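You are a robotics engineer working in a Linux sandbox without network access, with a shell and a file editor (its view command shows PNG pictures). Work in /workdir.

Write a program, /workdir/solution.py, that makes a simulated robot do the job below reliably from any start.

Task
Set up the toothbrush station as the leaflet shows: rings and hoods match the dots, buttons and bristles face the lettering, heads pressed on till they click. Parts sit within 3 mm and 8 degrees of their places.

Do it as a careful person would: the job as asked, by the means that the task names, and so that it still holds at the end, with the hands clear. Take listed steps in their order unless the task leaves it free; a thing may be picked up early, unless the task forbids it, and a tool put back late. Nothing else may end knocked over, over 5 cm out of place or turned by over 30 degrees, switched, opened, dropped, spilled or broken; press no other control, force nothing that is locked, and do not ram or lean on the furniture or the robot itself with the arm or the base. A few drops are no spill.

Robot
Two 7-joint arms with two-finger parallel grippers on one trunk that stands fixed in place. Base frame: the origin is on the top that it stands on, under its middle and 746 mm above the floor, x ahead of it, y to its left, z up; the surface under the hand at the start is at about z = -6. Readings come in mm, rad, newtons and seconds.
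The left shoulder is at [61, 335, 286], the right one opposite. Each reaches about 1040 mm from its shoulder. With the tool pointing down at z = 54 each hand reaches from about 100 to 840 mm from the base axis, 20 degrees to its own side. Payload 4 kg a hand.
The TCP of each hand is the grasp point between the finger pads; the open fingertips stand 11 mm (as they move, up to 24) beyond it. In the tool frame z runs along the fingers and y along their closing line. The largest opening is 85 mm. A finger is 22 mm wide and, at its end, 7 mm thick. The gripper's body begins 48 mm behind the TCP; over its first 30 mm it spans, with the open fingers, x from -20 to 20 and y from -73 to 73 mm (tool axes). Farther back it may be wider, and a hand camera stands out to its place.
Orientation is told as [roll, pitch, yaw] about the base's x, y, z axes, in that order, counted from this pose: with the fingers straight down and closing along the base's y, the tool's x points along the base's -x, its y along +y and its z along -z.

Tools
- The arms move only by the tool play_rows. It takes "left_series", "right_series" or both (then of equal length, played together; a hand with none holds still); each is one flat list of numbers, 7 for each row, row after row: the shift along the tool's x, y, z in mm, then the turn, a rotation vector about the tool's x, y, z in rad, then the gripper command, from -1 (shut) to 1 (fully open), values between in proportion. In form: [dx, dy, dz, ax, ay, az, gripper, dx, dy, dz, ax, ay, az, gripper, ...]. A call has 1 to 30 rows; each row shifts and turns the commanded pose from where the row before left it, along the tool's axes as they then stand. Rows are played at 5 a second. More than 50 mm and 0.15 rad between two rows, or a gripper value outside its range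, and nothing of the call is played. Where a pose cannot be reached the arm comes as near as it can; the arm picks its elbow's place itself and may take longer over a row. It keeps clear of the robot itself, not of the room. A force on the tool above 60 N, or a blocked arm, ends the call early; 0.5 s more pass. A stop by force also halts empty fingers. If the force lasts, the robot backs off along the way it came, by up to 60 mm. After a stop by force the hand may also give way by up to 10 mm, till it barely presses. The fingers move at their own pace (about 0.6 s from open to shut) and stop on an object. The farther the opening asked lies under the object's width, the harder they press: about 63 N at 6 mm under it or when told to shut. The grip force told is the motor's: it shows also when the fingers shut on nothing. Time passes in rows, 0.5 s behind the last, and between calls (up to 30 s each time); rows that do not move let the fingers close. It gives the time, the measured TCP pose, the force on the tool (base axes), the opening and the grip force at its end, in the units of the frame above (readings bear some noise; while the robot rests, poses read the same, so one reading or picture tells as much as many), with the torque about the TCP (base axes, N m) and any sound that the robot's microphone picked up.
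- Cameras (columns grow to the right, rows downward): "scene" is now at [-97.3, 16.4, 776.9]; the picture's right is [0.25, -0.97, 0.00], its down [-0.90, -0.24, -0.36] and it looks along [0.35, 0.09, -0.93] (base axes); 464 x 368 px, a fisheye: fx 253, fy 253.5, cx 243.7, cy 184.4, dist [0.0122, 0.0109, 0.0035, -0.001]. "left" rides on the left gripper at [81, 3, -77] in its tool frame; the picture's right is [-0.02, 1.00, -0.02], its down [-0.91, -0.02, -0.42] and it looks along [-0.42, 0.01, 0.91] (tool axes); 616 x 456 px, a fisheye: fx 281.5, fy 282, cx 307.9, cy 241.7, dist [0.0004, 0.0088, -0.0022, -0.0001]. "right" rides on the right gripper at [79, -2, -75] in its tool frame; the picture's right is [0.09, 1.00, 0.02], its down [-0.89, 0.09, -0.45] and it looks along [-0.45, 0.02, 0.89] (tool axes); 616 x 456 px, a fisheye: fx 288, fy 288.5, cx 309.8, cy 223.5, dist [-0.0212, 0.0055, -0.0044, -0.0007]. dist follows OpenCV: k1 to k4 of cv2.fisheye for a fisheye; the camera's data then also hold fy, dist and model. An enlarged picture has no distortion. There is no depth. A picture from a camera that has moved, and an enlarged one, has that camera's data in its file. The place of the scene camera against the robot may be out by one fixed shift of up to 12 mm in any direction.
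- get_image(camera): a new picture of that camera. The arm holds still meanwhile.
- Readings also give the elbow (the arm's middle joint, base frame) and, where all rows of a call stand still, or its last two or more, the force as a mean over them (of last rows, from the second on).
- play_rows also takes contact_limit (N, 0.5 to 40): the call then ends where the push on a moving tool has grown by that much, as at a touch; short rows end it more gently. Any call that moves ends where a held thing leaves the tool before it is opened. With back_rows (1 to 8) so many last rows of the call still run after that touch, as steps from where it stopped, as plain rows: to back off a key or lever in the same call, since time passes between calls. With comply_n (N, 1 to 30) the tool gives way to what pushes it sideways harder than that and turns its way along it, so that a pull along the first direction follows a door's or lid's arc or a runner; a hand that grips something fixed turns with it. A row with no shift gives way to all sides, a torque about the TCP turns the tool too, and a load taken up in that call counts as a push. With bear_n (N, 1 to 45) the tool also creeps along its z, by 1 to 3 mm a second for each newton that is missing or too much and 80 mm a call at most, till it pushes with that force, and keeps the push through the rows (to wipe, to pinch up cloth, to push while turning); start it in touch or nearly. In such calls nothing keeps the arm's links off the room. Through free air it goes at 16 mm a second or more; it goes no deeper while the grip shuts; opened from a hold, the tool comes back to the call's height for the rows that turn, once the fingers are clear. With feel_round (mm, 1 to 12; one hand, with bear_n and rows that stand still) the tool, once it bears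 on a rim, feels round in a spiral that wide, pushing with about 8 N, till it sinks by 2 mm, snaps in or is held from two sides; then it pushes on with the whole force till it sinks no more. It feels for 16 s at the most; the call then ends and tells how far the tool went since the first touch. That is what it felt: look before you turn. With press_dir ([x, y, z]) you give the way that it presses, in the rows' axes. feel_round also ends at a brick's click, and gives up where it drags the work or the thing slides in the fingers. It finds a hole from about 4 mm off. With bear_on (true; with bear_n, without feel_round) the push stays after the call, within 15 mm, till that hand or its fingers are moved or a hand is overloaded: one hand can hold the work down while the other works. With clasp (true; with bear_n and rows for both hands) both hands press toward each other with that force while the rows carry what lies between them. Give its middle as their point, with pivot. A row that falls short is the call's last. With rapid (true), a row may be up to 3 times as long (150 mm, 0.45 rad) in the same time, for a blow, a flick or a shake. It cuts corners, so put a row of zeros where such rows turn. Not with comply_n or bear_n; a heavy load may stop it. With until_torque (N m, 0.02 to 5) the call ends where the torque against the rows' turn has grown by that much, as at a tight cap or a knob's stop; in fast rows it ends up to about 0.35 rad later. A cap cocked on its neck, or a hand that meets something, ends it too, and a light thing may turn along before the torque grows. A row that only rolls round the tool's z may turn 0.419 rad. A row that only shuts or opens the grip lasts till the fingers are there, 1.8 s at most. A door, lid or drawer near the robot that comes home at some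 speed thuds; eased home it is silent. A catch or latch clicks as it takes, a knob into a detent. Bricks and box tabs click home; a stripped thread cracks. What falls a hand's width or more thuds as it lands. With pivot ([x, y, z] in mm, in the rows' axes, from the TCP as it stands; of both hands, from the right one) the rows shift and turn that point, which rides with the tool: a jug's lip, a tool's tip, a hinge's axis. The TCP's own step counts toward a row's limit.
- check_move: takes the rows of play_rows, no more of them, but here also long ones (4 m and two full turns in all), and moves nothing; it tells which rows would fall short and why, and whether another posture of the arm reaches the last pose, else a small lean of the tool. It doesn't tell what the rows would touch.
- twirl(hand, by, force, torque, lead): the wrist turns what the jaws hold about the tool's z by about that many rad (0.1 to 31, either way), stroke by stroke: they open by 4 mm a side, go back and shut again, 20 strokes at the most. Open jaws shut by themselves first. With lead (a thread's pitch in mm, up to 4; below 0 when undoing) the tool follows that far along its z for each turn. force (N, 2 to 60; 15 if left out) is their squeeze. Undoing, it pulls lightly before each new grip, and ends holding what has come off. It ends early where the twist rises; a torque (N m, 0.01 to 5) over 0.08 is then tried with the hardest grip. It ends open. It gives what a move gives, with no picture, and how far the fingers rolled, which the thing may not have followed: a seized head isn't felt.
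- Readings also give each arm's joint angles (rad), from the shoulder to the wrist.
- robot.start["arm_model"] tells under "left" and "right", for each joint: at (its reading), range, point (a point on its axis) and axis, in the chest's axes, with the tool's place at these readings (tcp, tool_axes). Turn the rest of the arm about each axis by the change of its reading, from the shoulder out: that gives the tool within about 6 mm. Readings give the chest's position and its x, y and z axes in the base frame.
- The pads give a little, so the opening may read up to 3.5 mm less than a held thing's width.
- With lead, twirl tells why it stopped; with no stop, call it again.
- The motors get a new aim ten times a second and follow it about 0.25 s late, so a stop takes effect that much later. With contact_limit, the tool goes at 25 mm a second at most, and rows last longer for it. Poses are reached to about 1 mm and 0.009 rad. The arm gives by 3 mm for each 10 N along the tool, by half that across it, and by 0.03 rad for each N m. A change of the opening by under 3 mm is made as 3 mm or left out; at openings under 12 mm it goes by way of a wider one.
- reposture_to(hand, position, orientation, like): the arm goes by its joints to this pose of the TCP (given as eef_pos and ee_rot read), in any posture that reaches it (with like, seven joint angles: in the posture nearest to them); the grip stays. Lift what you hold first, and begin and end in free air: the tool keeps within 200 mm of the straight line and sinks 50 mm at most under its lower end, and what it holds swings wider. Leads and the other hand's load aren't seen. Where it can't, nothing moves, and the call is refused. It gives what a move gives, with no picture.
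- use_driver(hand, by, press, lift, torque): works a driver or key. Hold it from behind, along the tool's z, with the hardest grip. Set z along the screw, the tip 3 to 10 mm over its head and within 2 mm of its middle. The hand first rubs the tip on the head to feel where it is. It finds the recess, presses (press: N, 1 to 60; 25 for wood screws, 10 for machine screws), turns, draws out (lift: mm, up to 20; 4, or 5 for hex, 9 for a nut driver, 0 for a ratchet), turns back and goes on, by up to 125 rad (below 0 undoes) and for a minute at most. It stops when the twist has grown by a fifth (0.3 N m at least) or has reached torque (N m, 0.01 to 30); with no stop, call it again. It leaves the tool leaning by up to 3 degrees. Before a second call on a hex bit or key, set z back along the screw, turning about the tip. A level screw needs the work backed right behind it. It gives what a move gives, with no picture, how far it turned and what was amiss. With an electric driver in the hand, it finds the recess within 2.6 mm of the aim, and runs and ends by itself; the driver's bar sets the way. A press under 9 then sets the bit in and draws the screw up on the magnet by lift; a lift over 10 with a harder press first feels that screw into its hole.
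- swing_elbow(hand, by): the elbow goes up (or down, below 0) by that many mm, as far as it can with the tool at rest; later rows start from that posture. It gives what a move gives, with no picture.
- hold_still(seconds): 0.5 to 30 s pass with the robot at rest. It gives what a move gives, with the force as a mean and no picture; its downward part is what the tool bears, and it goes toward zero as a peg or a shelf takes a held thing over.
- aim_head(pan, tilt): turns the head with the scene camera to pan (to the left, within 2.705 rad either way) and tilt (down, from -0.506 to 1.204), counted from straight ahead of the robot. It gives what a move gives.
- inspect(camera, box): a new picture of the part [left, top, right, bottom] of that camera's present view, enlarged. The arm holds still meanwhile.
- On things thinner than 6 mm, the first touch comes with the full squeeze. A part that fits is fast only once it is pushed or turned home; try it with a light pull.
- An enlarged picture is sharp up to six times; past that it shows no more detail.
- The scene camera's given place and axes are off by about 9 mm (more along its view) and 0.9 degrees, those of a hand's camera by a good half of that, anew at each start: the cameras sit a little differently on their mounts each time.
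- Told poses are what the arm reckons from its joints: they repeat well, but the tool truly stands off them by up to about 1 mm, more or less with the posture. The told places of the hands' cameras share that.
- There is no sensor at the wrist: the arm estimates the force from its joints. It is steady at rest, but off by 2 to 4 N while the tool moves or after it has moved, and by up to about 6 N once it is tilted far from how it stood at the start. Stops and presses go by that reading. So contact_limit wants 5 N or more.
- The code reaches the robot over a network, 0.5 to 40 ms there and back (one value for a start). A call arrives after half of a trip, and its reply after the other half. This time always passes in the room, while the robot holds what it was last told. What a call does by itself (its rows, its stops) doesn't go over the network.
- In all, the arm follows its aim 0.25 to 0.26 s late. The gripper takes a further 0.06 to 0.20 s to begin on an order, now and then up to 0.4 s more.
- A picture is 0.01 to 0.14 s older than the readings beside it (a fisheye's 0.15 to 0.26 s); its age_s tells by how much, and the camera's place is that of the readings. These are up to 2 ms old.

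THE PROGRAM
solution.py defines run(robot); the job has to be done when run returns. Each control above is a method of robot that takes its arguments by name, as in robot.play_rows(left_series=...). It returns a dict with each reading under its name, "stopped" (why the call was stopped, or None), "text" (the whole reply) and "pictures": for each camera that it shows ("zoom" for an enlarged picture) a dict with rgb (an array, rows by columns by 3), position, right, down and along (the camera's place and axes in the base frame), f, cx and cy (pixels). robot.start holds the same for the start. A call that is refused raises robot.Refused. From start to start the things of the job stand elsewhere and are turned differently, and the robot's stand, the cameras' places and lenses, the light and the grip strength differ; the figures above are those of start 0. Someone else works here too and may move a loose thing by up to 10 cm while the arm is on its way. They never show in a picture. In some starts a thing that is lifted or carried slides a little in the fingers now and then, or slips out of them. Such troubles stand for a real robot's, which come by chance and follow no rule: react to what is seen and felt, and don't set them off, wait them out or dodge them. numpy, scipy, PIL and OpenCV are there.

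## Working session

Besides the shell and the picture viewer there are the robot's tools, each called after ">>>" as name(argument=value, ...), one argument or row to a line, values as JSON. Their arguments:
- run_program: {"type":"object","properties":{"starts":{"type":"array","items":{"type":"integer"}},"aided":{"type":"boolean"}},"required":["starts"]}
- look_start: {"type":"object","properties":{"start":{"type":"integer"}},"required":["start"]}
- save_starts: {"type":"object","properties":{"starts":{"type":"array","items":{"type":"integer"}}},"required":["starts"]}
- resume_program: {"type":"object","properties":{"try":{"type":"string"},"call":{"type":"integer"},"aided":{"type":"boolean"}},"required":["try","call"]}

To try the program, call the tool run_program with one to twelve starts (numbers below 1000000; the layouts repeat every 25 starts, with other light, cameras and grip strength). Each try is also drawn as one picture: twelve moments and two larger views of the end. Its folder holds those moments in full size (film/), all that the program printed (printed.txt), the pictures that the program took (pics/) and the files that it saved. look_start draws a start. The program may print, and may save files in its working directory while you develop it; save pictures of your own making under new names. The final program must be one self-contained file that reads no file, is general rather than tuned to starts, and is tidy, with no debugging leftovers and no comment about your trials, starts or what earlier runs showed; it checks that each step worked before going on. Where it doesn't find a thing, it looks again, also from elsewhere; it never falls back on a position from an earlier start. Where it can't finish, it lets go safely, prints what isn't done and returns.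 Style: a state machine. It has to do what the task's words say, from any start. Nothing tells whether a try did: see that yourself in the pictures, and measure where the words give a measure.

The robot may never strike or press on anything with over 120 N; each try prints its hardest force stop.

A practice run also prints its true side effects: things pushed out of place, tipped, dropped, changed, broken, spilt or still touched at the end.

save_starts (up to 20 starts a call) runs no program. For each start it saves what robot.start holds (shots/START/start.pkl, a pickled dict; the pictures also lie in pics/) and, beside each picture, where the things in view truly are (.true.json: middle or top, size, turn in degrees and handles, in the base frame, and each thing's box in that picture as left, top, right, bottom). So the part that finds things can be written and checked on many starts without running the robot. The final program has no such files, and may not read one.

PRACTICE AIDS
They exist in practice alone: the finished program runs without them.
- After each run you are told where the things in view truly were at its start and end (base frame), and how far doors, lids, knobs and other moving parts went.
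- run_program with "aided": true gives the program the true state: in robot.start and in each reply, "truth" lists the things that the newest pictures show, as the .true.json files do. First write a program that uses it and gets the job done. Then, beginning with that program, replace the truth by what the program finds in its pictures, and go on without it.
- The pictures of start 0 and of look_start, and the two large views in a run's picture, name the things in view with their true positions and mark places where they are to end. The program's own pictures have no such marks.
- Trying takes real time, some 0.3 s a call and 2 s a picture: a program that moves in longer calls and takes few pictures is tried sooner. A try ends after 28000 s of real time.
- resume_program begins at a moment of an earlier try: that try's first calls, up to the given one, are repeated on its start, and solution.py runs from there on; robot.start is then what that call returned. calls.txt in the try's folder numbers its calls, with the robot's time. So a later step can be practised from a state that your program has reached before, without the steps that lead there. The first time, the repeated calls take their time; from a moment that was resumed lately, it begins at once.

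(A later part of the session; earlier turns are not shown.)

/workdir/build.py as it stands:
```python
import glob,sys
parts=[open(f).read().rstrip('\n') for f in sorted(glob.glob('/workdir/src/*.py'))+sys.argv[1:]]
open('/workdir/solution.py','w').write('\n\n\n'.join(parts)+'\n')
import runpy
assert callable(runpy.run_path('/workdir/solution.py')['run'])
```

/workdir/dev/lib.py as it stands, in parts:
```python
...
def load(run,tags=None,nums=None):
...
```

```bash
cd /workdir && cat runs/083_start337/pics/403_zoom.json; echo; python - <<'EOF'
import json,os
R='runs/083_start337/'
out=[];t0=0
for l in open(R+'calls.txt'):
    w=l.split()
    if not w[0].isdigit(): continue
    n,t,k=int(w[0]),float(w[1]),w[3]
    if 325<n<1150:
        if k=='inspect':
            j=json.load(open(R+'pics/%03d_zoom.json'%n)); p=j['position']
            out.append('%d(%d,%d,%d)'%(n,p[0]/10,p[1]/10,p[2]/10) if p[2]<300 else 'i')
        elif k=='play_rows': out.append('P' if t-t0>4.5 else '.')
        elif k=='reposture_to': out.append('r')
    t0=t
print(''.join(o if len(o)==1 else ' '+o+' ' for o in out))
EOF
```

```text
cat: runs/083_start337/pics/403_zoom.json: No such file or directory
Traceback (most recent call last):
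  File "<stdin>", line 10, in <module>
FileNotFoundError: [Errno 2] No such file or directory: 'runs/083_start337/pics/330_zoom.json'
```

```bash
cd /workdir && ls runs/083_start337/pics | grep json | sort -n | sed 's/_zoom.json//' | tr '\n' ' ' | cut -c1-2600; echo; cat runs/083_start337/pics/114_zoom.json; echo; head -12 runs/083_start337/calls.txt; grep -c inspect runs/083_start337/calls.txt
```

```text
000_left.json 000_right.json 000_scene.json 002_scene.json 003 004 005 006 007 008 025 026 027 028 029 035 036 037 038 039 040 046 047 048 049 050 051 052 058 059 060 061 062 071 072 073 074 075 081 082 083 084 085 091 092 093 094 095 096 097 098 104 105 106 107 108 109 114 118 121 129 134 139 143 150 152 161 162 167 173 175 184 185 191 196 199 207 208 214 217 224 228 233 235 244 245 250 252 254 263 264 269 274 278 282 286 291 295 299 303 307 312 316 318 326 327 331 332 339 343 346 350 354 358 363 366 370 372 381 382 387 388 393 394 401 402 408 409 415 416 423 424 430 431 436 437 442 443 450 451 457 458 465 469 473 477 481 485 488 493 521 524 528 532 536 540 543 548 552 554 561 562 567 568 575 576 582 583 589 590 596 597 605 609 613 617 621 625 629 632 636 638 646 647 652 653 658 659 664 665 670 671 677 678 683 684 689 690 695 696 701 702 707 708 713 714 722 726 730 734 738 742 746 749 753 755 761 762 764 765 770 771 776 780 782 789 790 796 797 802 803 808 809 815 816 823 827 831 835 839 844 848 851 855 857 864 865 870 871 876 877 882 883 889 890 895 896 901 902 907 908 913 914 919 920 925 926 931 932 940 943 947 951 955 959 963 966 970 972 975 979 983 988 992 996 1000 1004 1008 1012 1016 1020 1024 1026 1032 1033 1035 1036 1040 1041 1046 1050 1052 1059 1060 1065 1066 1072 1073 1079 1080 1087 1088 1094 1095 1101 1102 1108 1109 1115 1116 1122 1123 1129 1130 1135 1136 1143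 1147 1151 1155 1159 1163 1167 1170 1174 1176 1183 1184 1189 1190 1195 1196 1202 1203 1209 1210 1217 1218 1223 1224 1229 1230 1235 1236 1243 1246 1250 1254 1258 1262 1266 1269 1273 1275 1280 1281 1283 1284 1289 1290 1295 1297 1299 1306 1307 1313 1314 1319 1320 1325 1326 1331 1332 1337 1338 1343 1344 1349 1350 1356 1357 1362 1363 1368 1369 1374 1375 1382 1385 1389 1393 1397 1401 1405 1408 1412 1414 1421 1422 1434 1437 1441 1445 1449 1453 1457 1460 1464 1466 1471 1472 1479 1480 1489 1492 1497 1501 1505 1509 1513 1517 1521 1523 1528 1529 1536 1537 1546 1549 1553 1557 1561 1565 1569 1574 1578 1580 1585 1586 1593 1594 1603 1606 1610 1614 1618 1622 1626 1630 1634 1636 1641 1642 1650 1651 1660 1663 1667 1671 1675 1679 1683 1687 1691 1693 1698 1699 1706 1707 1716 1719 1724 1728 1732 1736 1740 1744 1748 1750 1755 1756 1763 1764 1773 1776 1780 1784 1788 1792 1796 1800 1804 1806 1811 1812 1820 1821 1830 1833 1837 1841 1845 1849 1853 1857 1861 1863 1868 1869 1876 1877 1886 1890 1894 1898 1902 1906 1910 1914 1918 1920 1925 1926 1933 1934 1943 1946 1950 1954 1958 1962 1966 1970 1974 1976 1981 1982 1990 1991 2000 2003 2007 2011 2015 2019 2023 2026 2030 2032 2037 2038 2045 2046 2055 2058 2062 2066 2070 20

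{"position": [209.9, 146.3, 339.7], "right": [0.576, 0.8174, 0.0019], "down": [0.7694, -0.543, 0.3364], "along": [0.2761, -0.1923, -0.9417], "f": 804.9, "cx": 313.4, "cy": 308.8, "age_s": 0.223}
1 1.2 s aim_head
2 1.2 s get_image
3 1.2 s inspect
4 1.2 s inspect
5 1.2 s inspect
6 1.3 s inspect
7 1.3 s inspect
8 1.3 s inspect
9 2.3 s play_rows
10 6.9 s play_rows
11 7.7 s play_rows
12 10.4 s play_rows
662
```

```bash
cd /workdir && python build.py && rm -f log.txt && cmp solution.py dev/final_083.py && echo SAME && wc -l solution.py src/*.py
```

```text
SAME
  2615 solution.py
   133 src/a_geometry.py
   165 src/b_shapes.py
   148 src/c_view.py
   115 src/d_station.py
   169 src/e_fit.py
   244 src/f_find.py
    56 src/g_hand.py
   223 src/h_arm.py
   265 src/i_plan.py
   281 src/j_scene.py
   796 src/k_job.py
  5210 total
```

```bash
cd /workdir && cmp solution.py dev/final_083.py && echo SAME; ls runs | tail -15; ls runs/083_start336; cat runs/083_start336/printed.txt | tail -20; for s in 336 337 338 339 340 341 342 348 352 357; do echo == $s; wc -l < runs/083_start$s/calls.txt; grep -ci "thud\|left the\|slip" runs/083_start$s/calls.txt; done; head -5 runs/083_start336/calls.txt
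```

```text
SAME
082_start334
082_start335
083_start336
083_start337
083_start338
083_start339
083_start340
083_start341
083_start342
083_start348
083_start352
083_start357
084_start337
084_start362
084_start387
calls.txt
film
film.png
pics
printed.txt
solution.py
The toothbrush station is set up.
== 336
1061
0
== 337
2429
0
== 338
871
0
== 339
839
0
== 340
812
0
== 341
983
0
== 342
892
0
== 348
837
0
== 352
919
0
== 357
883
0
1 1.2 s aim_head
2 1.2 s get_image
3 1.3 s inspect
4 1.3 s inspect
5 1.3 s inspect
```

```bash
cd /workdir && sed -n 1,420p src/k_job.py
```

```text
# ---------------------------------------------------------------- the job

STEPS = (("timer", "tray"), ("beaker",), ("handle",), ("ring",), ("head",), ("hood",))
# How far a part goes into or over its host, how far short of that it is already caught by it,
# from how far above it is aimed, and how far under its width the fingers are told to shut.
Handling = collections.namedtuple("Handling", "entry slack hover squeeze")
HANDLING = {"timer": Handling(22, 10, 20, 5), "tray": Handling(22, 10, 20, 5), "beaker": Handling(22, 10, 20, 5),
            "handle": Handling(22, 10, 65, 8), "ring": Handling(33, 7, 18, 4), "head": Handling(24, 19, 20, 11),
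            "hood": Handling(25, 10, 20, 4)}
HEAD_POSES = ((0.0, 1.05), (0.5, 0.9), (-0.5, 0.9), (0.0, 0.7))  # pan and tilt
ELBOW_ROOM = 330  # an arm that stands nearer to the back wall could strike what hangs there
# Camera places over a hand's half of the table and over the rest of it (x, y, azimuth).
LOOKOUTS = ((170, 460, QUARTER), (430, 410, 0.0), (410, 130, 0.0), (170, 110, -QUARTER))
FURTHER_LOOKOUTS = ((230, -90, -0.8), (480, 20, 0.0), (780, 30, 0.0), (780, 280, 0.0), (620, 260, QUARTER))
# Camera places toward a spot (distance, azimuth, tilt).
CLOSE_LOOKS = ((330, -2.6, -0.1), (380, -QUARTER, 0.2), (290, -0.2, -0.42), (320, 1.2, -0.1))
SEARCH_LOOKS = ((400, -2.6, -0.1), (430, -QUARTER, 0.1), (380, -0.2, -0.42), (400, 1.2, -0.1))
FRONT_LOOKS = ((320, -2.6, 0.2), (320, -3.5, 0.2))
ALL_ROUND = tuple((330, azimuth, 0.15) for azimuth in np.arange(-3, 5) * np.pi / 4)
TILES = corners((-510, -255, 0, 255, 510), (-230, 20, 270), [25])  # round the station
SURE, LIKELY = 0.95, 0.75  # ratings of a find
EASY = 6                   # the cost up to which a hold is an easy one
PROUD = 8                  # about how far a part stands out, at the least, if it hasn't gone home
MOST_TRIES = 14
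MOST_SHIFTS = 4
MOST_MISSES = 6
MOST_STAGES = 12
MOST_SURVEYS = 6
MOST_HALTS = 40

State = enum.Enum("State", "LOCATE PREPARE SURVEY CALIBRATE FIND CHOOSE EXAMINE APPROACH GRASP TWIST WRENCH LIFT CARRY "
                           "AIM INSERT PRESS RELEASE VERIFY INSPECT SEARCH RECOVER FINISH DONE")


class Seat:
    """A part's place, at an offset from its host: the station, or the part in the seat below."""

    def __init__(self, kind, offset, colour=None, below=None, after=None):
        self.kind = kind
        self.offset = np.array(offset, float)
        self.position = self.offset + (below.position if below else 0)
        self.colour = colour
        self.below = below
        self.after = after or below
        self.part = None
        self.inspected = False
        self.tries = 0

    def __str__(self):
        return f"{self.colour} {self.kind}" if self.colour else self.kind

    @property
    def ready(self):
        return self.part is None and self.tries < MOST_TRIES and (self.after is None or self.after.part is not None)

    @property
    def fresh(self):
        """Whether this is a well whose part is yet to be inspected. Such a part is held to the tightest limits."""
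        return not self.below and not self.inspected

    @property
    def covered(self):
        """The part that lies between the fingers as this seat's part is put over it."""
        return self.below.part if self.kind == "hood" else None

    def takes(self, part):
        return (part.kind, part.colour) == (self.kind, self.colour)

    def stack(self):
        """The seats under this one, and this one."""
        return (self.after.stack() if self.after else []) + [self]

    def goal(self, station):
        on_part = self.below and self.below.part
        return standing(on_part.point(self.offset) if on_part else station.point(self.position), yaw_of(station.pose))

    def holds(self, part, station):
        """Whether a part sits well in this seat. A ring on a handle can make that look a little higher than it is."""
        goal, handle = self.goal(station), self.kind == "handle"
        off = part.middle - part.at(goal).middle
        askew = wrap(yaw_of(part.pose) - yaw_of(goal), 2 * np.pi / SYMMETRY[self.kind]) * (SYMMETRY[self.kind] <= 2)
        return (norm(off[:2]) < (2.9 if self.fresh else 4) and abs(off[2]) < (5 if handle else 2.9)
                and max(abs(askew), lean_of(part.pose)) < (0.07 if handle and self.fresh else 0.12))

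    def bed(self, station):
        """A part that sits well stands upright at its seat's height, more exactly than a picture tells."""
        self.part.pose = standing((*self.part.point((0, 0, self.part.shape.middle[2]))[:2], self.goal(station)[2, 3]),
                                  yaw_of(self.part.pose))


def seats_for(colours):
    """All seats in the leaflet's order, for the dots' colours from left to right."""
    wells = [Seat(kind, (*at, WELL_FLOOR)) for kind, at, _ in WELLS]
    handles = [seat for seat in wells if seat.kind == "handle"]
    rings = [Seat("ring", (0, 0, 128), colours[COLUMNS.index(seat.offset[0])], seat) for seat in handles]
    heads = [Seat("head", (0, 0, 137.3), None, ring.below, ring) for ring in rings]
    hoods = [Seat("hood", (0, -4.25, 52.3), ring.colour, head) for ring, head in zip(rings, heads)]
    return wells + rings + heads + hoods


class Job:
    """The state machine. Each state is the method of its name, which returns the next state."""

    def __init__(self, robot):
        self.robot = robot
        self.arms = [Arm(robot, name) for name in ("left", "right")]
        self.workers = self.arms  # those that have room to work
        self.arm = self.arms[0]  # the arm at work; the other one is parked
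        self.scene = None
        self.seats = []
        self.move = None         # the planned Move of a part
        self.seat = None         # the seat that it goes to; None if it is only set down
        self.held = None         # its pose in the tool's frame while it is gripped
        self.origin = None       # its pose when it was lifted
        self.goal = None         # the pose at which it is to be let go
        self.lost = []           # parts that are no longer where they were
        self.examined = set()    # the handles of which it is known how they are turned
        self.clicked = set()     # the heads that were heard to click
        self.views = []          # those of the latest survey
        self.shifts = collections.Counter()  # how often each part has been moved other than to its seat
        self.pressing = ()       # the step for which room has just been made
        self.surveys = 0
        self.halts = 0
        self.misses = 0

    def run(self):
        """A state that is cut short, by the robot or by pictures that allow no fit, leads to RECOVER."""
        state = State.LOCATE
        while state is not State.DONE:
            try:
                state = getattr(self, state.name.lower())()
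            except (Halted, self.robot.Refused, ValueError, cv2.error):
                self.halts += 1
                state = State.RECOVER if self.halts < MOST_HALTS else State.FINISH

    # -------- getting about

    def other(self, arm):
        return self.arms[arm is self.arms[0]]

    def parking(self, arm):
        """Where a hand waits: out of the other one's way, with the station in its camera's field."""
        y = np.clip(self.scene.station.middle[1] + arm.side * 380, -500, 400)
        return hand_pose((280, y, 365), arm.side * QUARTER, 0.33) if arm in self.workers else arm.aim

    def stow(self, arm):
        """Stretches an arm out along the wall for good, so that its elbow stays low, and turns its camera to the station."""
        station = self.scene.station
        x = apply(inverse(station.pose), arm.shoulder)[0]
        goal = station.pose @ hand_pose((x - np.sign(x) * 560, 290, 370), QUARTER, 0.2)
        arm.move(shift((goal - arm.aim)[:3, 3]) @ arm.aim)
        arm.raise_elbow()
        roll = wrap(arm.joints[6] + yaw_of(inverse(arm.aim) @ goal)) - arm.joints[6]
        arm.move(*(arm.aim @ turn(Z * roll * share) for share in (1 / 3, 2 / 3)), goal)

    def nearer(self, spot):
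        return self.workers[-int(spot[1] < self.scene.station.middle[1])]

    def park(self, arm):
        if apart(arm.aim, self.parking(arm), 5, 0.1):
            arm.move(arm.arc(arm.aim)[0])
            arm.swing(self.parking(arm))

    def engage(self, arm):
        self.park(self.other(arm))
        self.arm = arm

    def travel(self, goal, *load):
        """Brings the tool over all things to above a goal; higher while a tall part is unaccounted for.

        A load is carried low, and as little as may be over places from which it would be hard to get back."""
        arm, scene = self.arm, self.scene
        body = np.vstack([hand_skin(round(opening))[::5] for opening in (arm.opening, arm.asked)]
                         + [apply(self.held, part.shape.points) for part in load])
        prisms = scene.prisms(*load)[len(scene.robot):]
        least = scene.table + max([45 if load else 105] + [2 * SHAPES[kind].radius + 30 for kind, _ in self.missing()])
        direct, *others = [route(arm, goal, body, prisms, least, via)
                           for via in (scene.courses(arm.aim[:3, 3], goal[:3, 3]) if load else [()])]
        others = [poses for poses in others if all(arm.posture(pose) is not None for pose in poses)]
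        arm.follow(min([direct, *others], key=lambda poses: scene.risk(poses, body)), bool(load))

    def look_round(self, spot, radius, looks, ahead=0.0):
        """Views of a spot from those of several sides, counted from the azimuth ahead, that the hand can get to."""
        arm, views, prisms = self.arm, [], self.obstacles(self.arm)
        for distance, azimuth, tilt in looks:
            straight = arm.viewpoint(spot, distance, ahead + arm.side * azimuth, tilt)
            lens = (straight @ arm.mount)[:3, 3]
            for pose in (standing(lens, aside) @ shift(-lens) @ straight for aside in (0, 0.6, -0.6, 1.2, -1.2)):
                if strain(arm, pose) < np.inf and not crowding(apply(pose, hand_skin(round(FULL_OPENING))), prisms):
                    arm.move(arm.arc(pose)[0])
                    arm.asked = FULL_OPENING
                    arm.follow([*arm.arc(pose), pose])
                    views.append(arm.look(ball(spot, radius)))
                    break
        return views

    # -------- keeping track of the parts

    def loose(self):
        return [part for part in self.scene.parts if all(seat.part is not part for seat in self.seats)]

    def unexamined(self):
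        return [part for part in self.loose() if part.kind == "handle" and part not in self.examined]

    def missing(self):
        """How many parts of each (kind, colour) are still to be found."""
        return (collections.Counter((seat.kind, seat.colour) for seat in self.seats)
                - collections.Counter((part.kind, part.colour) for part in self.scene.parts))

    def find_seated(self, views):
        """Sees whether a missing part of a brush has dropped into its seat."""
        station = self.scene.station
        for seat in self.seats:
            if seat.below and seat.tries and seat.ready and self.missing()[seat.kind, seat.colour]:
                rating, part = self.scene.appraise(Thing(seat.kind, station.scale, seat.goal(station), seat.colour), views, ON_SHAFT)
                if rating > SURE:
                    seat.part, seat.inspected = part, False
                    self.scene.parts.append(part)

    def adopt(self, rated, least, views):
        """Takes the best rated things for parts, as long as their like is missing."""
        for rating, thing in sorted(rated, key=lambda entry: -entry.rating):
            if rating > least and self.missing()[thing.kind, thing.colour] and not self.scene.taken(thing):
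                self.scene.add(thing, views)

    def find_missing(self, views, area, enough=SURE):
        """Looks for the missing parts in views: first for those that stand or lie flat, then for any other.

        A flat guess has to be very good to end the search where a part has been lost and may lean anyhow,
        or where another part has the same colour. Returns the leads to those that are still missing."""
        scene, rated = self.scene, collections.defaultdict(list)
        self.find_seated(views)
        for stage in range(3):
            for (kind, colour), count in sorted(self.missing().items(), key=lambda item: -SHAPES[item[0][0]].radius):
                model = Thing(kind, scene.station.scale, np.eye(4), colour)
                if stage < 2:
                    sides = SIDES[kind] if stage else (-Z, *SIDES[kind]) if kind == "hood" else (-Z,)
                    guesses, spread = scene.flat_guesses(model, count, views, area, sides), ON_SUPPORT
                else:
                    guesses, spread = [*scene.leaning_guesses(model, views), *strays(model, views, area, scene.relief)], ANY_WAY
                rated[kind, colour] += scene.rate(guesses, views, spread)
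                self.adopt(rated[kind, colour], SURE if stage or colour or scene.vacated else LIKELY, views)
        self.adopt(itertools.chain(*rated.values()), enough, views)
        return [lead for key in self.missing() for lead in scene.leads(rated[key])]

    def look_near(self, thing, enough):
        """If the like of a thing is missing, looks round its place from close by. Returns further leads."""
        if not self.missing()[thing.kind, thing.colour]:
            return []
        spot = thing.middle * (1, 1, 0)
        self.engage(self.nearer(spot))
        area = np.clip(area_round(spot[None], 190), *self.scene.area)
        return self.find_missing(self.look_round(spot, 170, SEARCH_LOOKS), area, enough)

    def lose(self, part):
        self.scene.parts.remove(part)
        self.lost.append(part)
        self.scene.vacated.append(part.middle)
        return State.SEARCH

    def holding(self):
        return self.arm.opening > max(self.arm.asked + 1, self.move.width - 5)

    @property
    def place(self):
        """The tool's pose that brings the held part to its goal."""
        return self.goal @ inverse(self.held)

    # -------- planning

    def obstacles(self, arm, *but):
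        other = self.other(arm)
        parked = Prism(np.vstack([outline(800, 100, at=spot) for spot in (other.shoulder, self.parking(other)[:, 3])]))
        return self.scene.prisms(*but) + self.scene.walls + [parked]

    def plan(self, part, goals, *but, **options):
        return plan_move(part, goals, {arm: self.obstacles(arm, part, *but) for arm in self.workers}, **options)

    def can_pick(self, part, limit, *but, coming=()):
        """Whether a hand can take a part at a cost under a limit, with some things gone and these prisms added."""
        obstacles = {arm: [*self.obstacles(arm, part, *but), *coming] for arm in self.workers}
        return any(best_hold(arm, part, grasp, obstacles[arm]).cost < limit for grasp in grasps_of(part, True) for arm in obstacles)

    def candidates(self, seat):
        """The loose parts for a seat. One that lies across it or is nearly in it is the only one."""
        spot = seat.goal(self.scene.station)[:3, 3]
        parts = [part for part in self.loose() if seat.takes(part)]
        return [part for part in parts if Prism(part.points()).beside(spot) < 15 and part.top > spot[2]] or parts

    def jam(self, part):
        rack = self.scene.rack_of(part) if part.kind == "handle" else None
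        return untwist(part, rack) if rack else 0.0

    def plan_twist(self, seat):
        """A Move that frees a handle in the rack, while the others still weigh that down. A stubborn one waits for room."""
        parts = self.candidates(seat)
        for part in parts:
            if self.jam(part) and self.shifts[part] < 2 * (1 + len(COLUMNS) - len(parts)):
                goal = spun(part, self.jam(part)).pose
                if self.shifts[part]:
                    yield from sorted(self.plan_wrench(part, goal), key=lambda move: move.cost + move.brace.cost)
                yield self.plan(part, [goal])

    def plan_wrench(self, part, goal):
        """Moves that turn a handle in its socket while the other hand holds the rack by another one, arms uncrossed."""
        scene = self.scene
        for arm, helper in itertools.permutations(self.workers, 2):
            move = plan_move(part, [goal], {arm: scene.prisms(part) + scene.walls})
            for other in scene.parts if move else ():
                if other.kind == "handle" and scene.rack_of(other) and (other.middle - part.middle)[1] * helper.side > 30:
                    hand = [Prism(apply(pose, solid.points), 12) for pose in (move.pick, move.goal @ move.grasp)
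                            for solid in BODY_SOLIDS + finger_solids(move.opening)]
                    brace = plan_move(other, [other.pose], {helper: scene.prisms(other) + scene.walls + hand})
                    if brace:
                        yield move._replace(brace=brace)

    def plan_seating(self, seat):
        """The best Move of a part straight into a seat."""
        moves = [self.plan(part, [seat.goal(self.scene.station)], seat.covered) for part in self.candidates(seat)]
        yield from sorted(filter(None, moves), key=lambda move: (abs(self.jam(move.part)), move.cost))

    def plan_detour(self, seat):
        """A Move of a part to a free spot: one from where it can be brought on to a seat, or else any."""
        for part in self.candidates(seat):
            lying = lean_of(part.pose) > 0.3
            stops = self.scene.free_poses(part, (-Z, *SIDES[part.kind]) if lying else (-Z,))
            yield self.plan(part, [seat.goal(self.scene.station)], seat.covered, stops=stops)
            if lying and self.shifts[part] < MOST_SHIFTS:
                yield from self.plan_aside(part)

    def plan_aside(self, part):
        """A Move of a part to a free spot. Before a handle leaves the rack, those that jam there are freed."""
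        if self.scene.rack_of(part):
            yield from self.plan_twist(next(seat for seat in self.seats if seat.takes(part)))
        yield self.plan(part, self.scene.free_poses(part, [-part.pose[2, :3]]), seating=False)

    def plan_clearing(self, seat):
        """A Move that takes a neighbour out of the way of a part for a seat; at need one that is seated already."""
        seated = [other.part for other in self.seats if other.part and other.kind in ("timer", "tray", "beaker")]
        for part in self.candidates(seat):
            loose = sorted(self.loose(), key=lambda other: -norm(other.middle - part.middle))
            near = [other for other in seated + loose[:-1] if self.shifts[other] < MOST_SHIFTS
                    and norm(other.middle - part.middle) < part.shape.radius + 2 * other.shape.radius + 50]
            for limit in (EASY, np.inf):
                if self.can_pick(part, limit, *near):
                    for other in list(near):
                        if self.can_pick(part, limit, *(rest for rest in near if rest is not other)):
                            near.remove(other)
                    yield from itertools.chain.from_iterable(map(self.plan_aside, near[::-1]))

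    def plan_ahead(self, _):
        """A Move that takes a part from where a hand will hardly get at it once more seats are filled."""
        station, loose = self.scene.station, self.loose()
        for part in loose:
            if Prism(station.points()).beside(part.middle) < 100 and part.bottom < self.scene.table + 4 and self.shifts[part] < 2:
                last = max(index for index, seat in enumerate(self.seats) if seat.kind == part.kind)
                coming = [Prism(solid.points) for seat in self.seats[:last + 1] if not seat.part and self.candidates(seat) != [part]
                          for solid in Thing(seat.kind, station.scale, seat.goal(station)).solids()]
                if coming and any(not self.can_pick(part, limit + 2, *loose, coming=coming) and self.can_pick(part, limit, *loose)
                                  for limit in (EASY, np.inf)):
                    yield from self.plan_aside(part)

    # -------- states

    def locate(self):
        """The head, or else a hand, finds the station roughly. That tells where the walls are, before the arms go anywhere."""
        camera = Camera("scene", self.robot.start["pictures"]["scene"])
        spots = corners((280, 500), (-160, 0, 160), [30])
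        for pan, tilt in HEAD_POSES:
            self.robot.aim_head(pan=pan, tilt=tilt)
            lens = inverse(told_pose(self.robot.get_image(camera="scene")["pictures"]["scene"]))
            boxes = [camera.box(apply(lens, ball(spot, 260))) for spot in spots]
            station = find_station([View(camera, self.robot.inspect(camera="scene", box=box)["pictures"]["zoom"]) for box in boxes])
            if station:
                return self.settle_in(station)
        station = find_station([arm.look(ball(spot, 180)) for arm in self.arms for spot in spots])
        return self.settle_in(station) if station else State.FINISH

    def settle_in(self, station):
        """Lays the scene out round a station and picks the arms that have room to work there."""
        self.scene = Scene(station, [arm.shoulder for arm in self.arms])
        self.workers = [arm for arm in self.arms if self.scene.walls[0].beside(arm.shoulder) > ELBOW_ROOM]
        return State.PREPARE if self.workers and self.surveys < MOST_SURVEYS else State.FINISH

    def prepare(self):
        """Raises the hands and parks them."""
        for arm in self.arms:
            arm.walls = self.scene.walls
            arm.move(at_height(arm.aim, max(arm.aim[2, 3], 330)))
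            if arm in self.workers:
                arm.move(shift((320, arm.shoulder[1], 350) - arm.aim[:3, 3]) @ arm.aim)
            else:
                self.stow(arm)
        self.park(self.arm)
        return State.SURVEY

    def survey(self):
        """The hands look over the table, each time from somewhat different places."""
        swerve = 0.15 * ((self.surveys + 1) // 2) * (-1) ** self.surveys
        bias, tiles = self.scene.top.centre[1] / 1000, apply(self.scene.station.pose, TILES)
        self.surveys += 1
        self.views = []
        for arm in self.workers:
            self.engage(arm)
            self.park(arm)
            for x, y, azimuth in LOOKOUTS + FURTHER_LOOKOUTS * (len(self.workers) == 1):
                spot = np.array([x, (arm.side + bias) * y, 0.0])
                for view in self.look_round(spot, 400, [(440, azimuth, -0.42)], swerve):
                    self.views += [view] + [arm.look(tile + corners((-150, 150), (-150, 150), [0])) for tile in tiles if arm.faces(tile)]
        return State.FIND if self.seats else State.CALIBRATE

    def calibrate(self):
        """Finds the station exactly. Its dots, seen from all round, show how the hands' cameras sit."""
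        again = State.SURVEY if self.surveys < MOST_SURVEYS else State.FINISH
        station = find_station(self.views)
        if not station:
            return again
        if apart(station.pose, self.scene.station.pose, 120, 0.3):
            return self.settle_in(station)
        spot = station.point(DOTS.mean(0))
```

```bash
cd /workdir && sed -n 420,800p src/k_job.py
```

```text
        spot = station.point(DOTS.mean(0))
        for arm in self.arms[::-1]:
            if arm in self.workers:
                self.engage(arm)
                self.views += self.look_round(spot, 115, CLOSE_LOOKS)
            else:
                self.views.append(arm.look(ball(spot, 115)))
        for reach in (20, 5):
            sightings = read_dots(self.views, station, reach)
            if len({(view.camera, index) for view, index, *_ in sightings}) < len(self.arms) * len(DOTS):
                return again
            station, misfit = fit_cameras(sightings, station)
        if misfit > 2:
            return again
        balance(self.views, station)
        self.scene.props["station"] = station
        self.seats = seats_for(dot_colours(sightings))
        return State.FIND

    def find(self):
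        """Finds the props and the parts in the survey's views."""
        self.park(self.arm)
        self.scene.find_top(self.views)
        self.scene.find_leaflet(self.views)
        self.scene.find_board(self.views)
        views, self.views = self.views, []
        for lead in self.find_missing(views, self.scene.area):
            self.look_near(lead, LIKELY)
        return State.CHOOSE

    def choose(self):
        """Plans the next move of the first step that isn't done. Each step is inspected before the next.

        A part for which there is no move is looked at anew."""
        for kinds in (self.pressing, *STEPS):
            seats = [seat for seat in self.seats if seat.kind in kinds]
            ready = [seat for seat in seats if seat.ready]
            if ready and "handle" in kinds and self.unexamined():
                return State.EXAMINE
            planners = self.plan_twist, self.plan_seating, self.plan_detour, self.plan_clearing
            for planner, seat in (*zip([self.plan_ahead], ready), *itertools.product(planners, ready)):
                self.move = next(filter(None, planner(seat)), None)
                if self.move and self.move.part in self.unexamined():
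                    return State.EXAMINE
                if self.move:
                    self.seat = None if apart(self.move.goal, seat.goal(self.scene.station), 1, 4) else seat
                    seat.tries += planner in (self.plan_seating, self.plan_detour)
                    self.shifts[self.move.part] += self.seat is None
                    self.pressing = kinds if planner == self.plan_clearing else ()
                    return State.WRENCH if self.move.brace else State.APPROACH
            if any(seat.part and not seat.inspected for seat in seats):
                return State.INSPECT
            if any(self.missing()[seat.kind, seat.colour] for seat in ready) and self.surveys < MOST_SURVEYS:
                return State.SURVEY
            for seat in ready:
                for part in self.candidates(seat):
                    if self.scene.misses_at(part) < 2:
                        seat.tries += 1
                        return self.lose(part)
        return State.FINISH

    def examine(self):
        """Looks at loose handles from all round to see how they and their rack are turned."""
        first = self.unexamined()[0]
        parts = [part for part in self.unexamined() if norm(part.middle - first.middle) < 200]
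        self.examined.update(parts)
        spot = np.mean([part.middle for part in parts], 0)
        self.engage(self.nearer(spot))
        views = self.look_round(spot, max(norm(part.middle - spot) for part in parts) + 80, ALL_ROUND)
        for part in parts if views else ():
            part.pose = oriented(part, views, self.scene.blockers(part)).pose
        if views and self.scene.rack_of(first):
            self.scene.find_rack(first, views)
        return State.CHOOSE

    def approach(self):
        """Comes down over the part, looking twice whether it and its neighbours are still there."""
        arm, part = self.move.arm, self.move.part
        self.engage(arm)
        arm.asked = self.move.opening
        planned = self.move.pick
        self.travel(planned)
        views = [arm.look(ball(part.middle, 120))]
        for other in self.loose():
            if norm(other.middle - part.middle) < 180 and not self.scene.misses_at(other) and self.scene.gone(other, views[0]):
                return self.lose(other)
        self.scene.track(part, views, ON_SUPPORT)
        if apart(planned, self.move.pick, 9, 0.25):
            return State.CHOOSE
        arm.move(shift(Z * self.move.clearance) @ self.move.pick, speed=100, settle=2)
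        views.append(arm.look(ball(part.middle, part.shape.radius + 12)))
        if part.kind != "handle":
            part.pose = oriented(part, views, self.scene.blockers(part)).pose
        if not self.scene.track(part, views, NEARBY):
            return self.lose(part)
        return State.CHOOSE if apart(planned, self.move.pick, 9, 0.25) else State.GRASP

    def grasp(self):
        """Shuts the fingers on the part; their opening has to be its width then."""
        arm, part, pick = self.arm, self.move.part, self.move.pick
        above = shift(Z * self.move.clearance) @ pick
        arm.move(above, speed=50)
        arm.feel(pick)
        if (arm.pose - pick)[2, 3] < 3:
            arm.grip(self.move.width - HANDLING[part.kind].squeeze)
            if self.holding() and arm.opening < self.move.width + 2 + 18 * abs(pick[2, 1]):
                for seat in self.seats:
                    seat.part = None if seat.part is part else seat.part
                self.held = centred(inverse(arm.pose) @ part.pose @ self.move.spin, self.move.grasp)
                self.goal, self.origin = self.move.goal, arm.pose @ self.held
                self.misses = arm.clicks = 0
                if self.scene.rack_of(part.at(self.goal)):
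                    return State.TWIST
                return State.LIFT if apart(self.origin, self.goal, 20, 0.3) else State.INSERT
            arm.grip(self.move.opening)
        arm.failed.append(pick)
        arm.move(above, speed=60)
        return self.lose(part)

    def twist(self):
        """Turns a handle in its socket by stages, rocking it and pressing it down, for as long as the grip is good.

        A rack that goes along is turned back, which it does easily with the pressure off."""
        arm, part, props = self.arm, self.move.part, self.scene.props
        rack, foot = props["rack"], part.point((0, 0, 9))
        arm.failed.append(self.move.pick)
        for _ in range(MOST_STAGES):
            angle = wrap(yaw_of(self.goal) - yaw_of(arm.pose @ self.held))
            stages = int(abs(angle) / 0.25) + 1
            arm.bear(36)
            rock(arm, foot, rack.pose[:3, 0], 3, twist=angle / stages)
            arm.ease()
            self.scene.find_rack(part, [either.look(rack.points()) for either in self.arms])
            strayed = wrap(yaw_of(props["rack"].pose) - yaw_of(rack.pose))
            went_along = 0.05 < strayed * np.sign(angle) < 0.4
            if went_along:
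                arm.move(standing(foot, -strayed) @ shift(-foot) @ arm.aim, turn_speed=0.3)
            if stages == 1 and not went_along or (self.place - arm.pose)[2, 3] > 28 or arm.opening > 30 * part.scale:
                break
        return State.RELEASE

    def wrench(self):
        """Turns a stubborn handle in its socket, rocking it, while the other hand holds the rack."""
        part, rack = self.move.part, self.scene.props["rack"]
        self.examined.discard(part)
        moves = sorted((self.move, self.move.brace), key=lambda move: move.arm is not self.nearer(rack.middle))
        self.engage(moves[0].arm)
        with self.gripping(moves[0]), self.gripping(moves[1]):
            angle = wrap(yaw_of(self.move.goal) - yaw_of(part.pose))
            rock(self.move.arm, part.point((0, 0, 9)), rack.pose[:3, 0], 3 + int(15 * abs(angle)), twist=angle)
        return State.EXAMINE

    @contextlib.contextmanager
    def gripping(self, move):
        """Holds a thing for a while. Whatever happens, the hand lets go and is parked afterwards."""
        self.arm = arm = move.arm
        arm.asked = move.opening
        arm.failed.append(move.pick)
        try:
            self.travel(move.pick)
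            arm.move(shift(Z * move.clearance) @ move.pick, speed=100, settle=2)
            arm.feel(move.pick)
            if (arm.pose - move.pick)[2, 3] < 3:
                arm.grip(move.width - 8)
            if abs(arm.opening - move.width) > 5:
                raise Halted(arm.text)
            yield
        finally:
            arm.grip(move.opening)
            self.park(arm)

    def lift(self):
        """Raises the part. A handle is drawn by stages; if the rack comes along, it is put back and worked loose."""
        arm, part, start = self.arm, self.move.part, self.arm.aim
        rack = self.scene.rack_of(part)
        if not rack:
            arm.move(shift(Z * 30) @ start, speed=40)
            return State.CARRY if self.holding() else State.RECOVER
        if self.misses:
            rock(arm, part.point((0, 0, 9)), rack.pose[:3, 0], 12, rise=20, swivel=0.12)
        for rise in (24 if self.misses else 12, 40):
            arm.move(shift(Z * rise) @ start, speed=30, settle=1)
            part.pose = arm.pose @ self.held
            if not self.holding():
                return State.RECOVER
            views = [either.look(rack.points()) for either in self.arms]
            if self.scene.rack_rose(views, part, rise):
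                arm.feel(start)
                part.pose = self.origin
                return self.miss(State.LIFT, 3)
        if self.misses:
            self.scene.find_rack(part.at(self.origin), views)
        self.misses = 0
        return State.CARRY

    def carry(self):
        self.travel(self.place, self.move.part)
        return State.AIM if self.holding() else State.RECOVER

    def aim(self):
        """Hovers over the goal and sees how the part hangs in the fingers and where its host stands.

        A head that turns out to face the wrong way is set down again."""
        arm, part, seat = self.arm, self.move.part, self.seat
        handling = HANDLING[part.kind]
        arm.move(shift(Z * (handling.entry * part.scale + handling.hover)) @ self.place, speed=100, settle=2)
        part.pose = arm.pose @ self.held
        points = np.vstack([ball(part.middle, part.shape.radius + 5), ball(self.goal[:3, 3] + Z * 10, 38)])
        own, aside = arm.look(points), self.other(arm).look(points)
        if seat:
            host, play = (seat.below.part, HOST_PLAY) if seat.below else (self.scene.station, STATION_PLAY)
            blockers = self.scene.blockers(host) + arm.solids()
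            host = fit(host, [own], play, blockers, shift(host.point(seat.offset)))
            aside = aligned(aside, host, STATION_PLAY, blockers)
            self.goal = standing(host.point(seat.offset), yaw_of(self.goal))
        slid = [part.at(shift(Z * -drop) @ arm.pose @ turn(Y * angle) @ self.held)
                for drop in (0, 4, 8, 13) for angle in (0, -0.08, 0.08, -0.18, 0.18)]
        blockers = self.scene.blockers(part) + arm.solids()
        seen = best_fit(slid, [own, aside], IN_HAND, blockers, arm.pose)
        if agreement(seen, [own], blockers)[0] > 0.6:
            part.pose, self.held = seen.pose, inverse(arm.pose) @ seen.pose
        if seat and part.kind == "head" and banding(part.at(part.pose @ turn(Z * np.pi)), [own]) > banding(part, [own]) + 0.12:
            return self.miss(State.AIM, MOST_MISSES)
        unsure = unit(arm.pose[:3, 0] * (1, 1, 0))
        self.goal = shift(unsure * 1.5 * (self.misses // 2) * (-1) ** self.misses) @ self.goal
        return State.INSERT

    def insert(self):
        """Lowers the part till it is borne, or a well's floor slides it in the fingers. It has to have gone all the way."""
        arm, part = self.arm, self.move.part
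        arm.move(at_height(self.place, max(arm.aim[2, 3], self.place[2, 3] + 4)), speed=25, turn_speed=0.2)
        borne = arm.feel(shift(Z * -9) @ self.place)
        short = (arm.pose - self.place)[2, 3]
        if not self.holding() or not self.seat:
            return State.RELEASE
        if (borne or not self.seat.below) and short < HANDLING[part.kind].slack:
            return State.PRESS if part.kind == "head" else State.RELEASE
        return self.miss(State.AIM, 2 - borne) if apart(self.origin, self.goal, 20, 0.3) else State.RELEASE

    def miss(self, again, weight=1):
        """Counts a failed go. After too many, the part is set down: on a free spot, or where it came from."""
        self.misses += weight
        if self.misses < MOST_MISSES:
            return again
        arm, part = self.arm, self.move.part
        arm.failed.append(arm.pose)
        stuck = again is State.LIFT or not self.seat
        if self.seat and self.seat.after:
            self.seat.after.inspected = False
        self.seat, self.goal, self.misses = None, arm.pose @ self.held if stuck else self.origin, 0
        if stuck:
            return State.INSERT
        grasp, prisms, least = Grasp(0, inverse(self.held), self.move.width, False), self.obstacles(arm, part), np.inf
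        for pose in self.scene.free_poses(part, [-Z]):
            hold = best_hold(arm, part.at(pose), grasp, prisms)
            if hold.cost < least:
                least, self.goal = hold.cost, pose @ hold.spin
        return State.CARRY

    def press(self):
        """Pushes the head on, harder and harder, till it clicks. Without a click it doesn't count as home."""
        arm = self.arm
        with contextlib.suppress(Halted):
            for _ in range(32):
                if arm.force[2] > (12 if arm.clicks else 52):
                    break
                arm.move(shift(Z * -2) @ arm.aim, speed=12)
        if arm.clicks:
            self.clicked.add(self.move.part)
        if self.move.part not in self.clicked:
            self.goal = shift(Z * PROUD) @ self.goal
        arm.ease()
        return State.RELEASE

    def release(self):
        arm, part = self.arm, self.move.part
        girth = 2 * np.abs(apply(self.held, part.shape.points)[:, 1]).max()
        arm.grip((self.move.width if self.seat else girth) + 8)
        top = max(part.at(pose).top for pose in (arm.pose @ self.held, self.goal))
        part.pose, self.held = self.goal, None
        if self.seat:
            self.seat.part, self.seat.inspected = part, False
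        self.examined.discard(part)
        arm.move(shift(Z * (top + 12 - lowest_point(arm.pose, arm.asked))) @ arm.aim, speed=80, settle=2)
        return State.EXAMINE if part.kind == "handle" and self.scene.rack_of(part) else State.VERIFY

    def verify(self):
        """Sees whether the part stayed where it was let go."""
        part = self.move.part
        there = self.scene.track(part, [self.arm.look(ball(part.middle, part.shape.radius + 18))], NEARBY)
        if self.seat:
            return State.CHOOSE if there and self.seat.holds(part, self.scene.station) else State.INSPECT
        return State.CHOOSE if there else self.lose(part)

    def inspect(self):
        """Looks from the front at newly seated parts and at the brushes so far. A part that sits badly counts as loose."""
        station = self.scene.station
        stacks = [seat.stack() for seat in self.seats if seat.part and (seat.below or not seat.inspected)]
        captive = [seat.after for seat in self.seats if seat.part in self.clicked]
        seats = [seat for seat in self.seats if seat.part and seat not in captive and any(seat in stack for stack in stacks)]
        points = np.vstack([seat.part.points() for seat in seats] + [station.point(DOTS)])
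        spot = (points.min(0) + points.max(0)) / 2
        views = []
        for arm in (self.arm, self.other(self.arm)):
            if len(views) < 2 and arm in self.workers:
                self.engage(arm)
                views += self.look_round(spot, norm(points - spot).max() + 10, FRONT_LOOKS, yaw_of(station.pose) + QUARTER)
        views = [aligned(view, station, STATION_PLAY, self.scene.blockers(station)) for view in views]
        for seat in seats:
            part, blockers = seat.part, self.scene.blockers(seat.part)
            rises = (0,) if seat.inspected or part in self.clicked else (0, *np.linspace(PROUD, HANDLING[part.kind].entry, 5))
            tips = (0, -0.18, 0.18) if part.kind == "tray" else (0,)
            guesses = [part.at(shift(Z * rise) @ part.pose @ turn(Y * tip)) for tip in tips for rise in rises]
            seen = best_fit(guesses, views, ON_SHAFT if part.kind == "head" else IN_SEAT, blockers)
            if (part.kind == "handle" and not (seat.holds(seen, station) and shade(seen, views, blockers) > 0.2)
                    or part.kind == "head" and banding(seen, views, blockers) < -0.1):
                seen = fit(oriented(seen, views, blockers), views, IN_SEAT, blockers)
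            part.pose = seen.pose
            if views and agreement(part, views, blockers)[0] < (0.72 if seat.fresh and not seat.holds(part, station) else 0.5):
                seat.part = None
                self.lose(part)
            elif seat.holds(part, station):
                seat.bed(station)
            elif seat.tries < MOST_TRIES:
                seat.part = None
            seat.inspected = True
        return State.SEARCH if self.lost else State.CHOOSE

    def search(self):
        """Looks round where parts were last seen, and over the whole table if that doesn't do."""
        while self.lost:
            for lead in self.look_near(self.lost.pop(), SURE):
                self.look_near(lead, LIKELY)
        return State.SURVEY if self.missing() and self.surveys < MOST_SURVEYS else State.CHOOSE

    def recover(self):
        """Goes on after a move that was cut short or a part that left the fingers."""
        arm = self.arm
        if "the robot's body" in arm.text:
            arm.back_off()
        if not self.seats:
            return State.SURVEY if self.scene and self.surveys < MOST_SURVEYS else State.FINISH
        if self.held is None:
            if self.move:
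                arm.failed.append(self.move.pick)
            return State.SEARCH if self.lost else State.CHOOSE
        arm.grip(arm.asked)
        if self.holding() and not self.scene.rack_of(self.move.part.at(arm.pose @ self.held)):
            return self.miss(State.CARRY, 3)
        if self.holding():
            self.seat, self.goal = None, self.origin
            arm.failed.append(self.move.pick)
            arm.feel(self.place)
        if norm((arm.pose - self.place)[:2, 3]) < 8:
            return State.RELEASE
        self.move.part.pose, self.held = arm.pose @ self.held, None
        arm.grip(self.move.opening)
        return self.lose(self.move.part)

    def finish(self):
        """Sets down what is still held, takes the hands away and tells what isn't done."""
        with contextlib.suppress(Halted, self.robot.Refused):
            if self.held is not None:
                self.arm.feel(at_height(self.arm.aim, self.scene.table))
                self.arm.grip(self.move.opening)
            if self.scene:
                self.park(self.arm)
        undone = [str(seat) for seat in self.seats if not (seat.part and seat.holds(seat.part, self.scene.station))]
        if undone or not self.seats:
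            print("Not in place:", ", ".join(undone) or "any part (no station seen)")
        else:
            print("The toothbrush station is set up.")
        return State.DONE


def run(robot):
    Job(robot).run()
```

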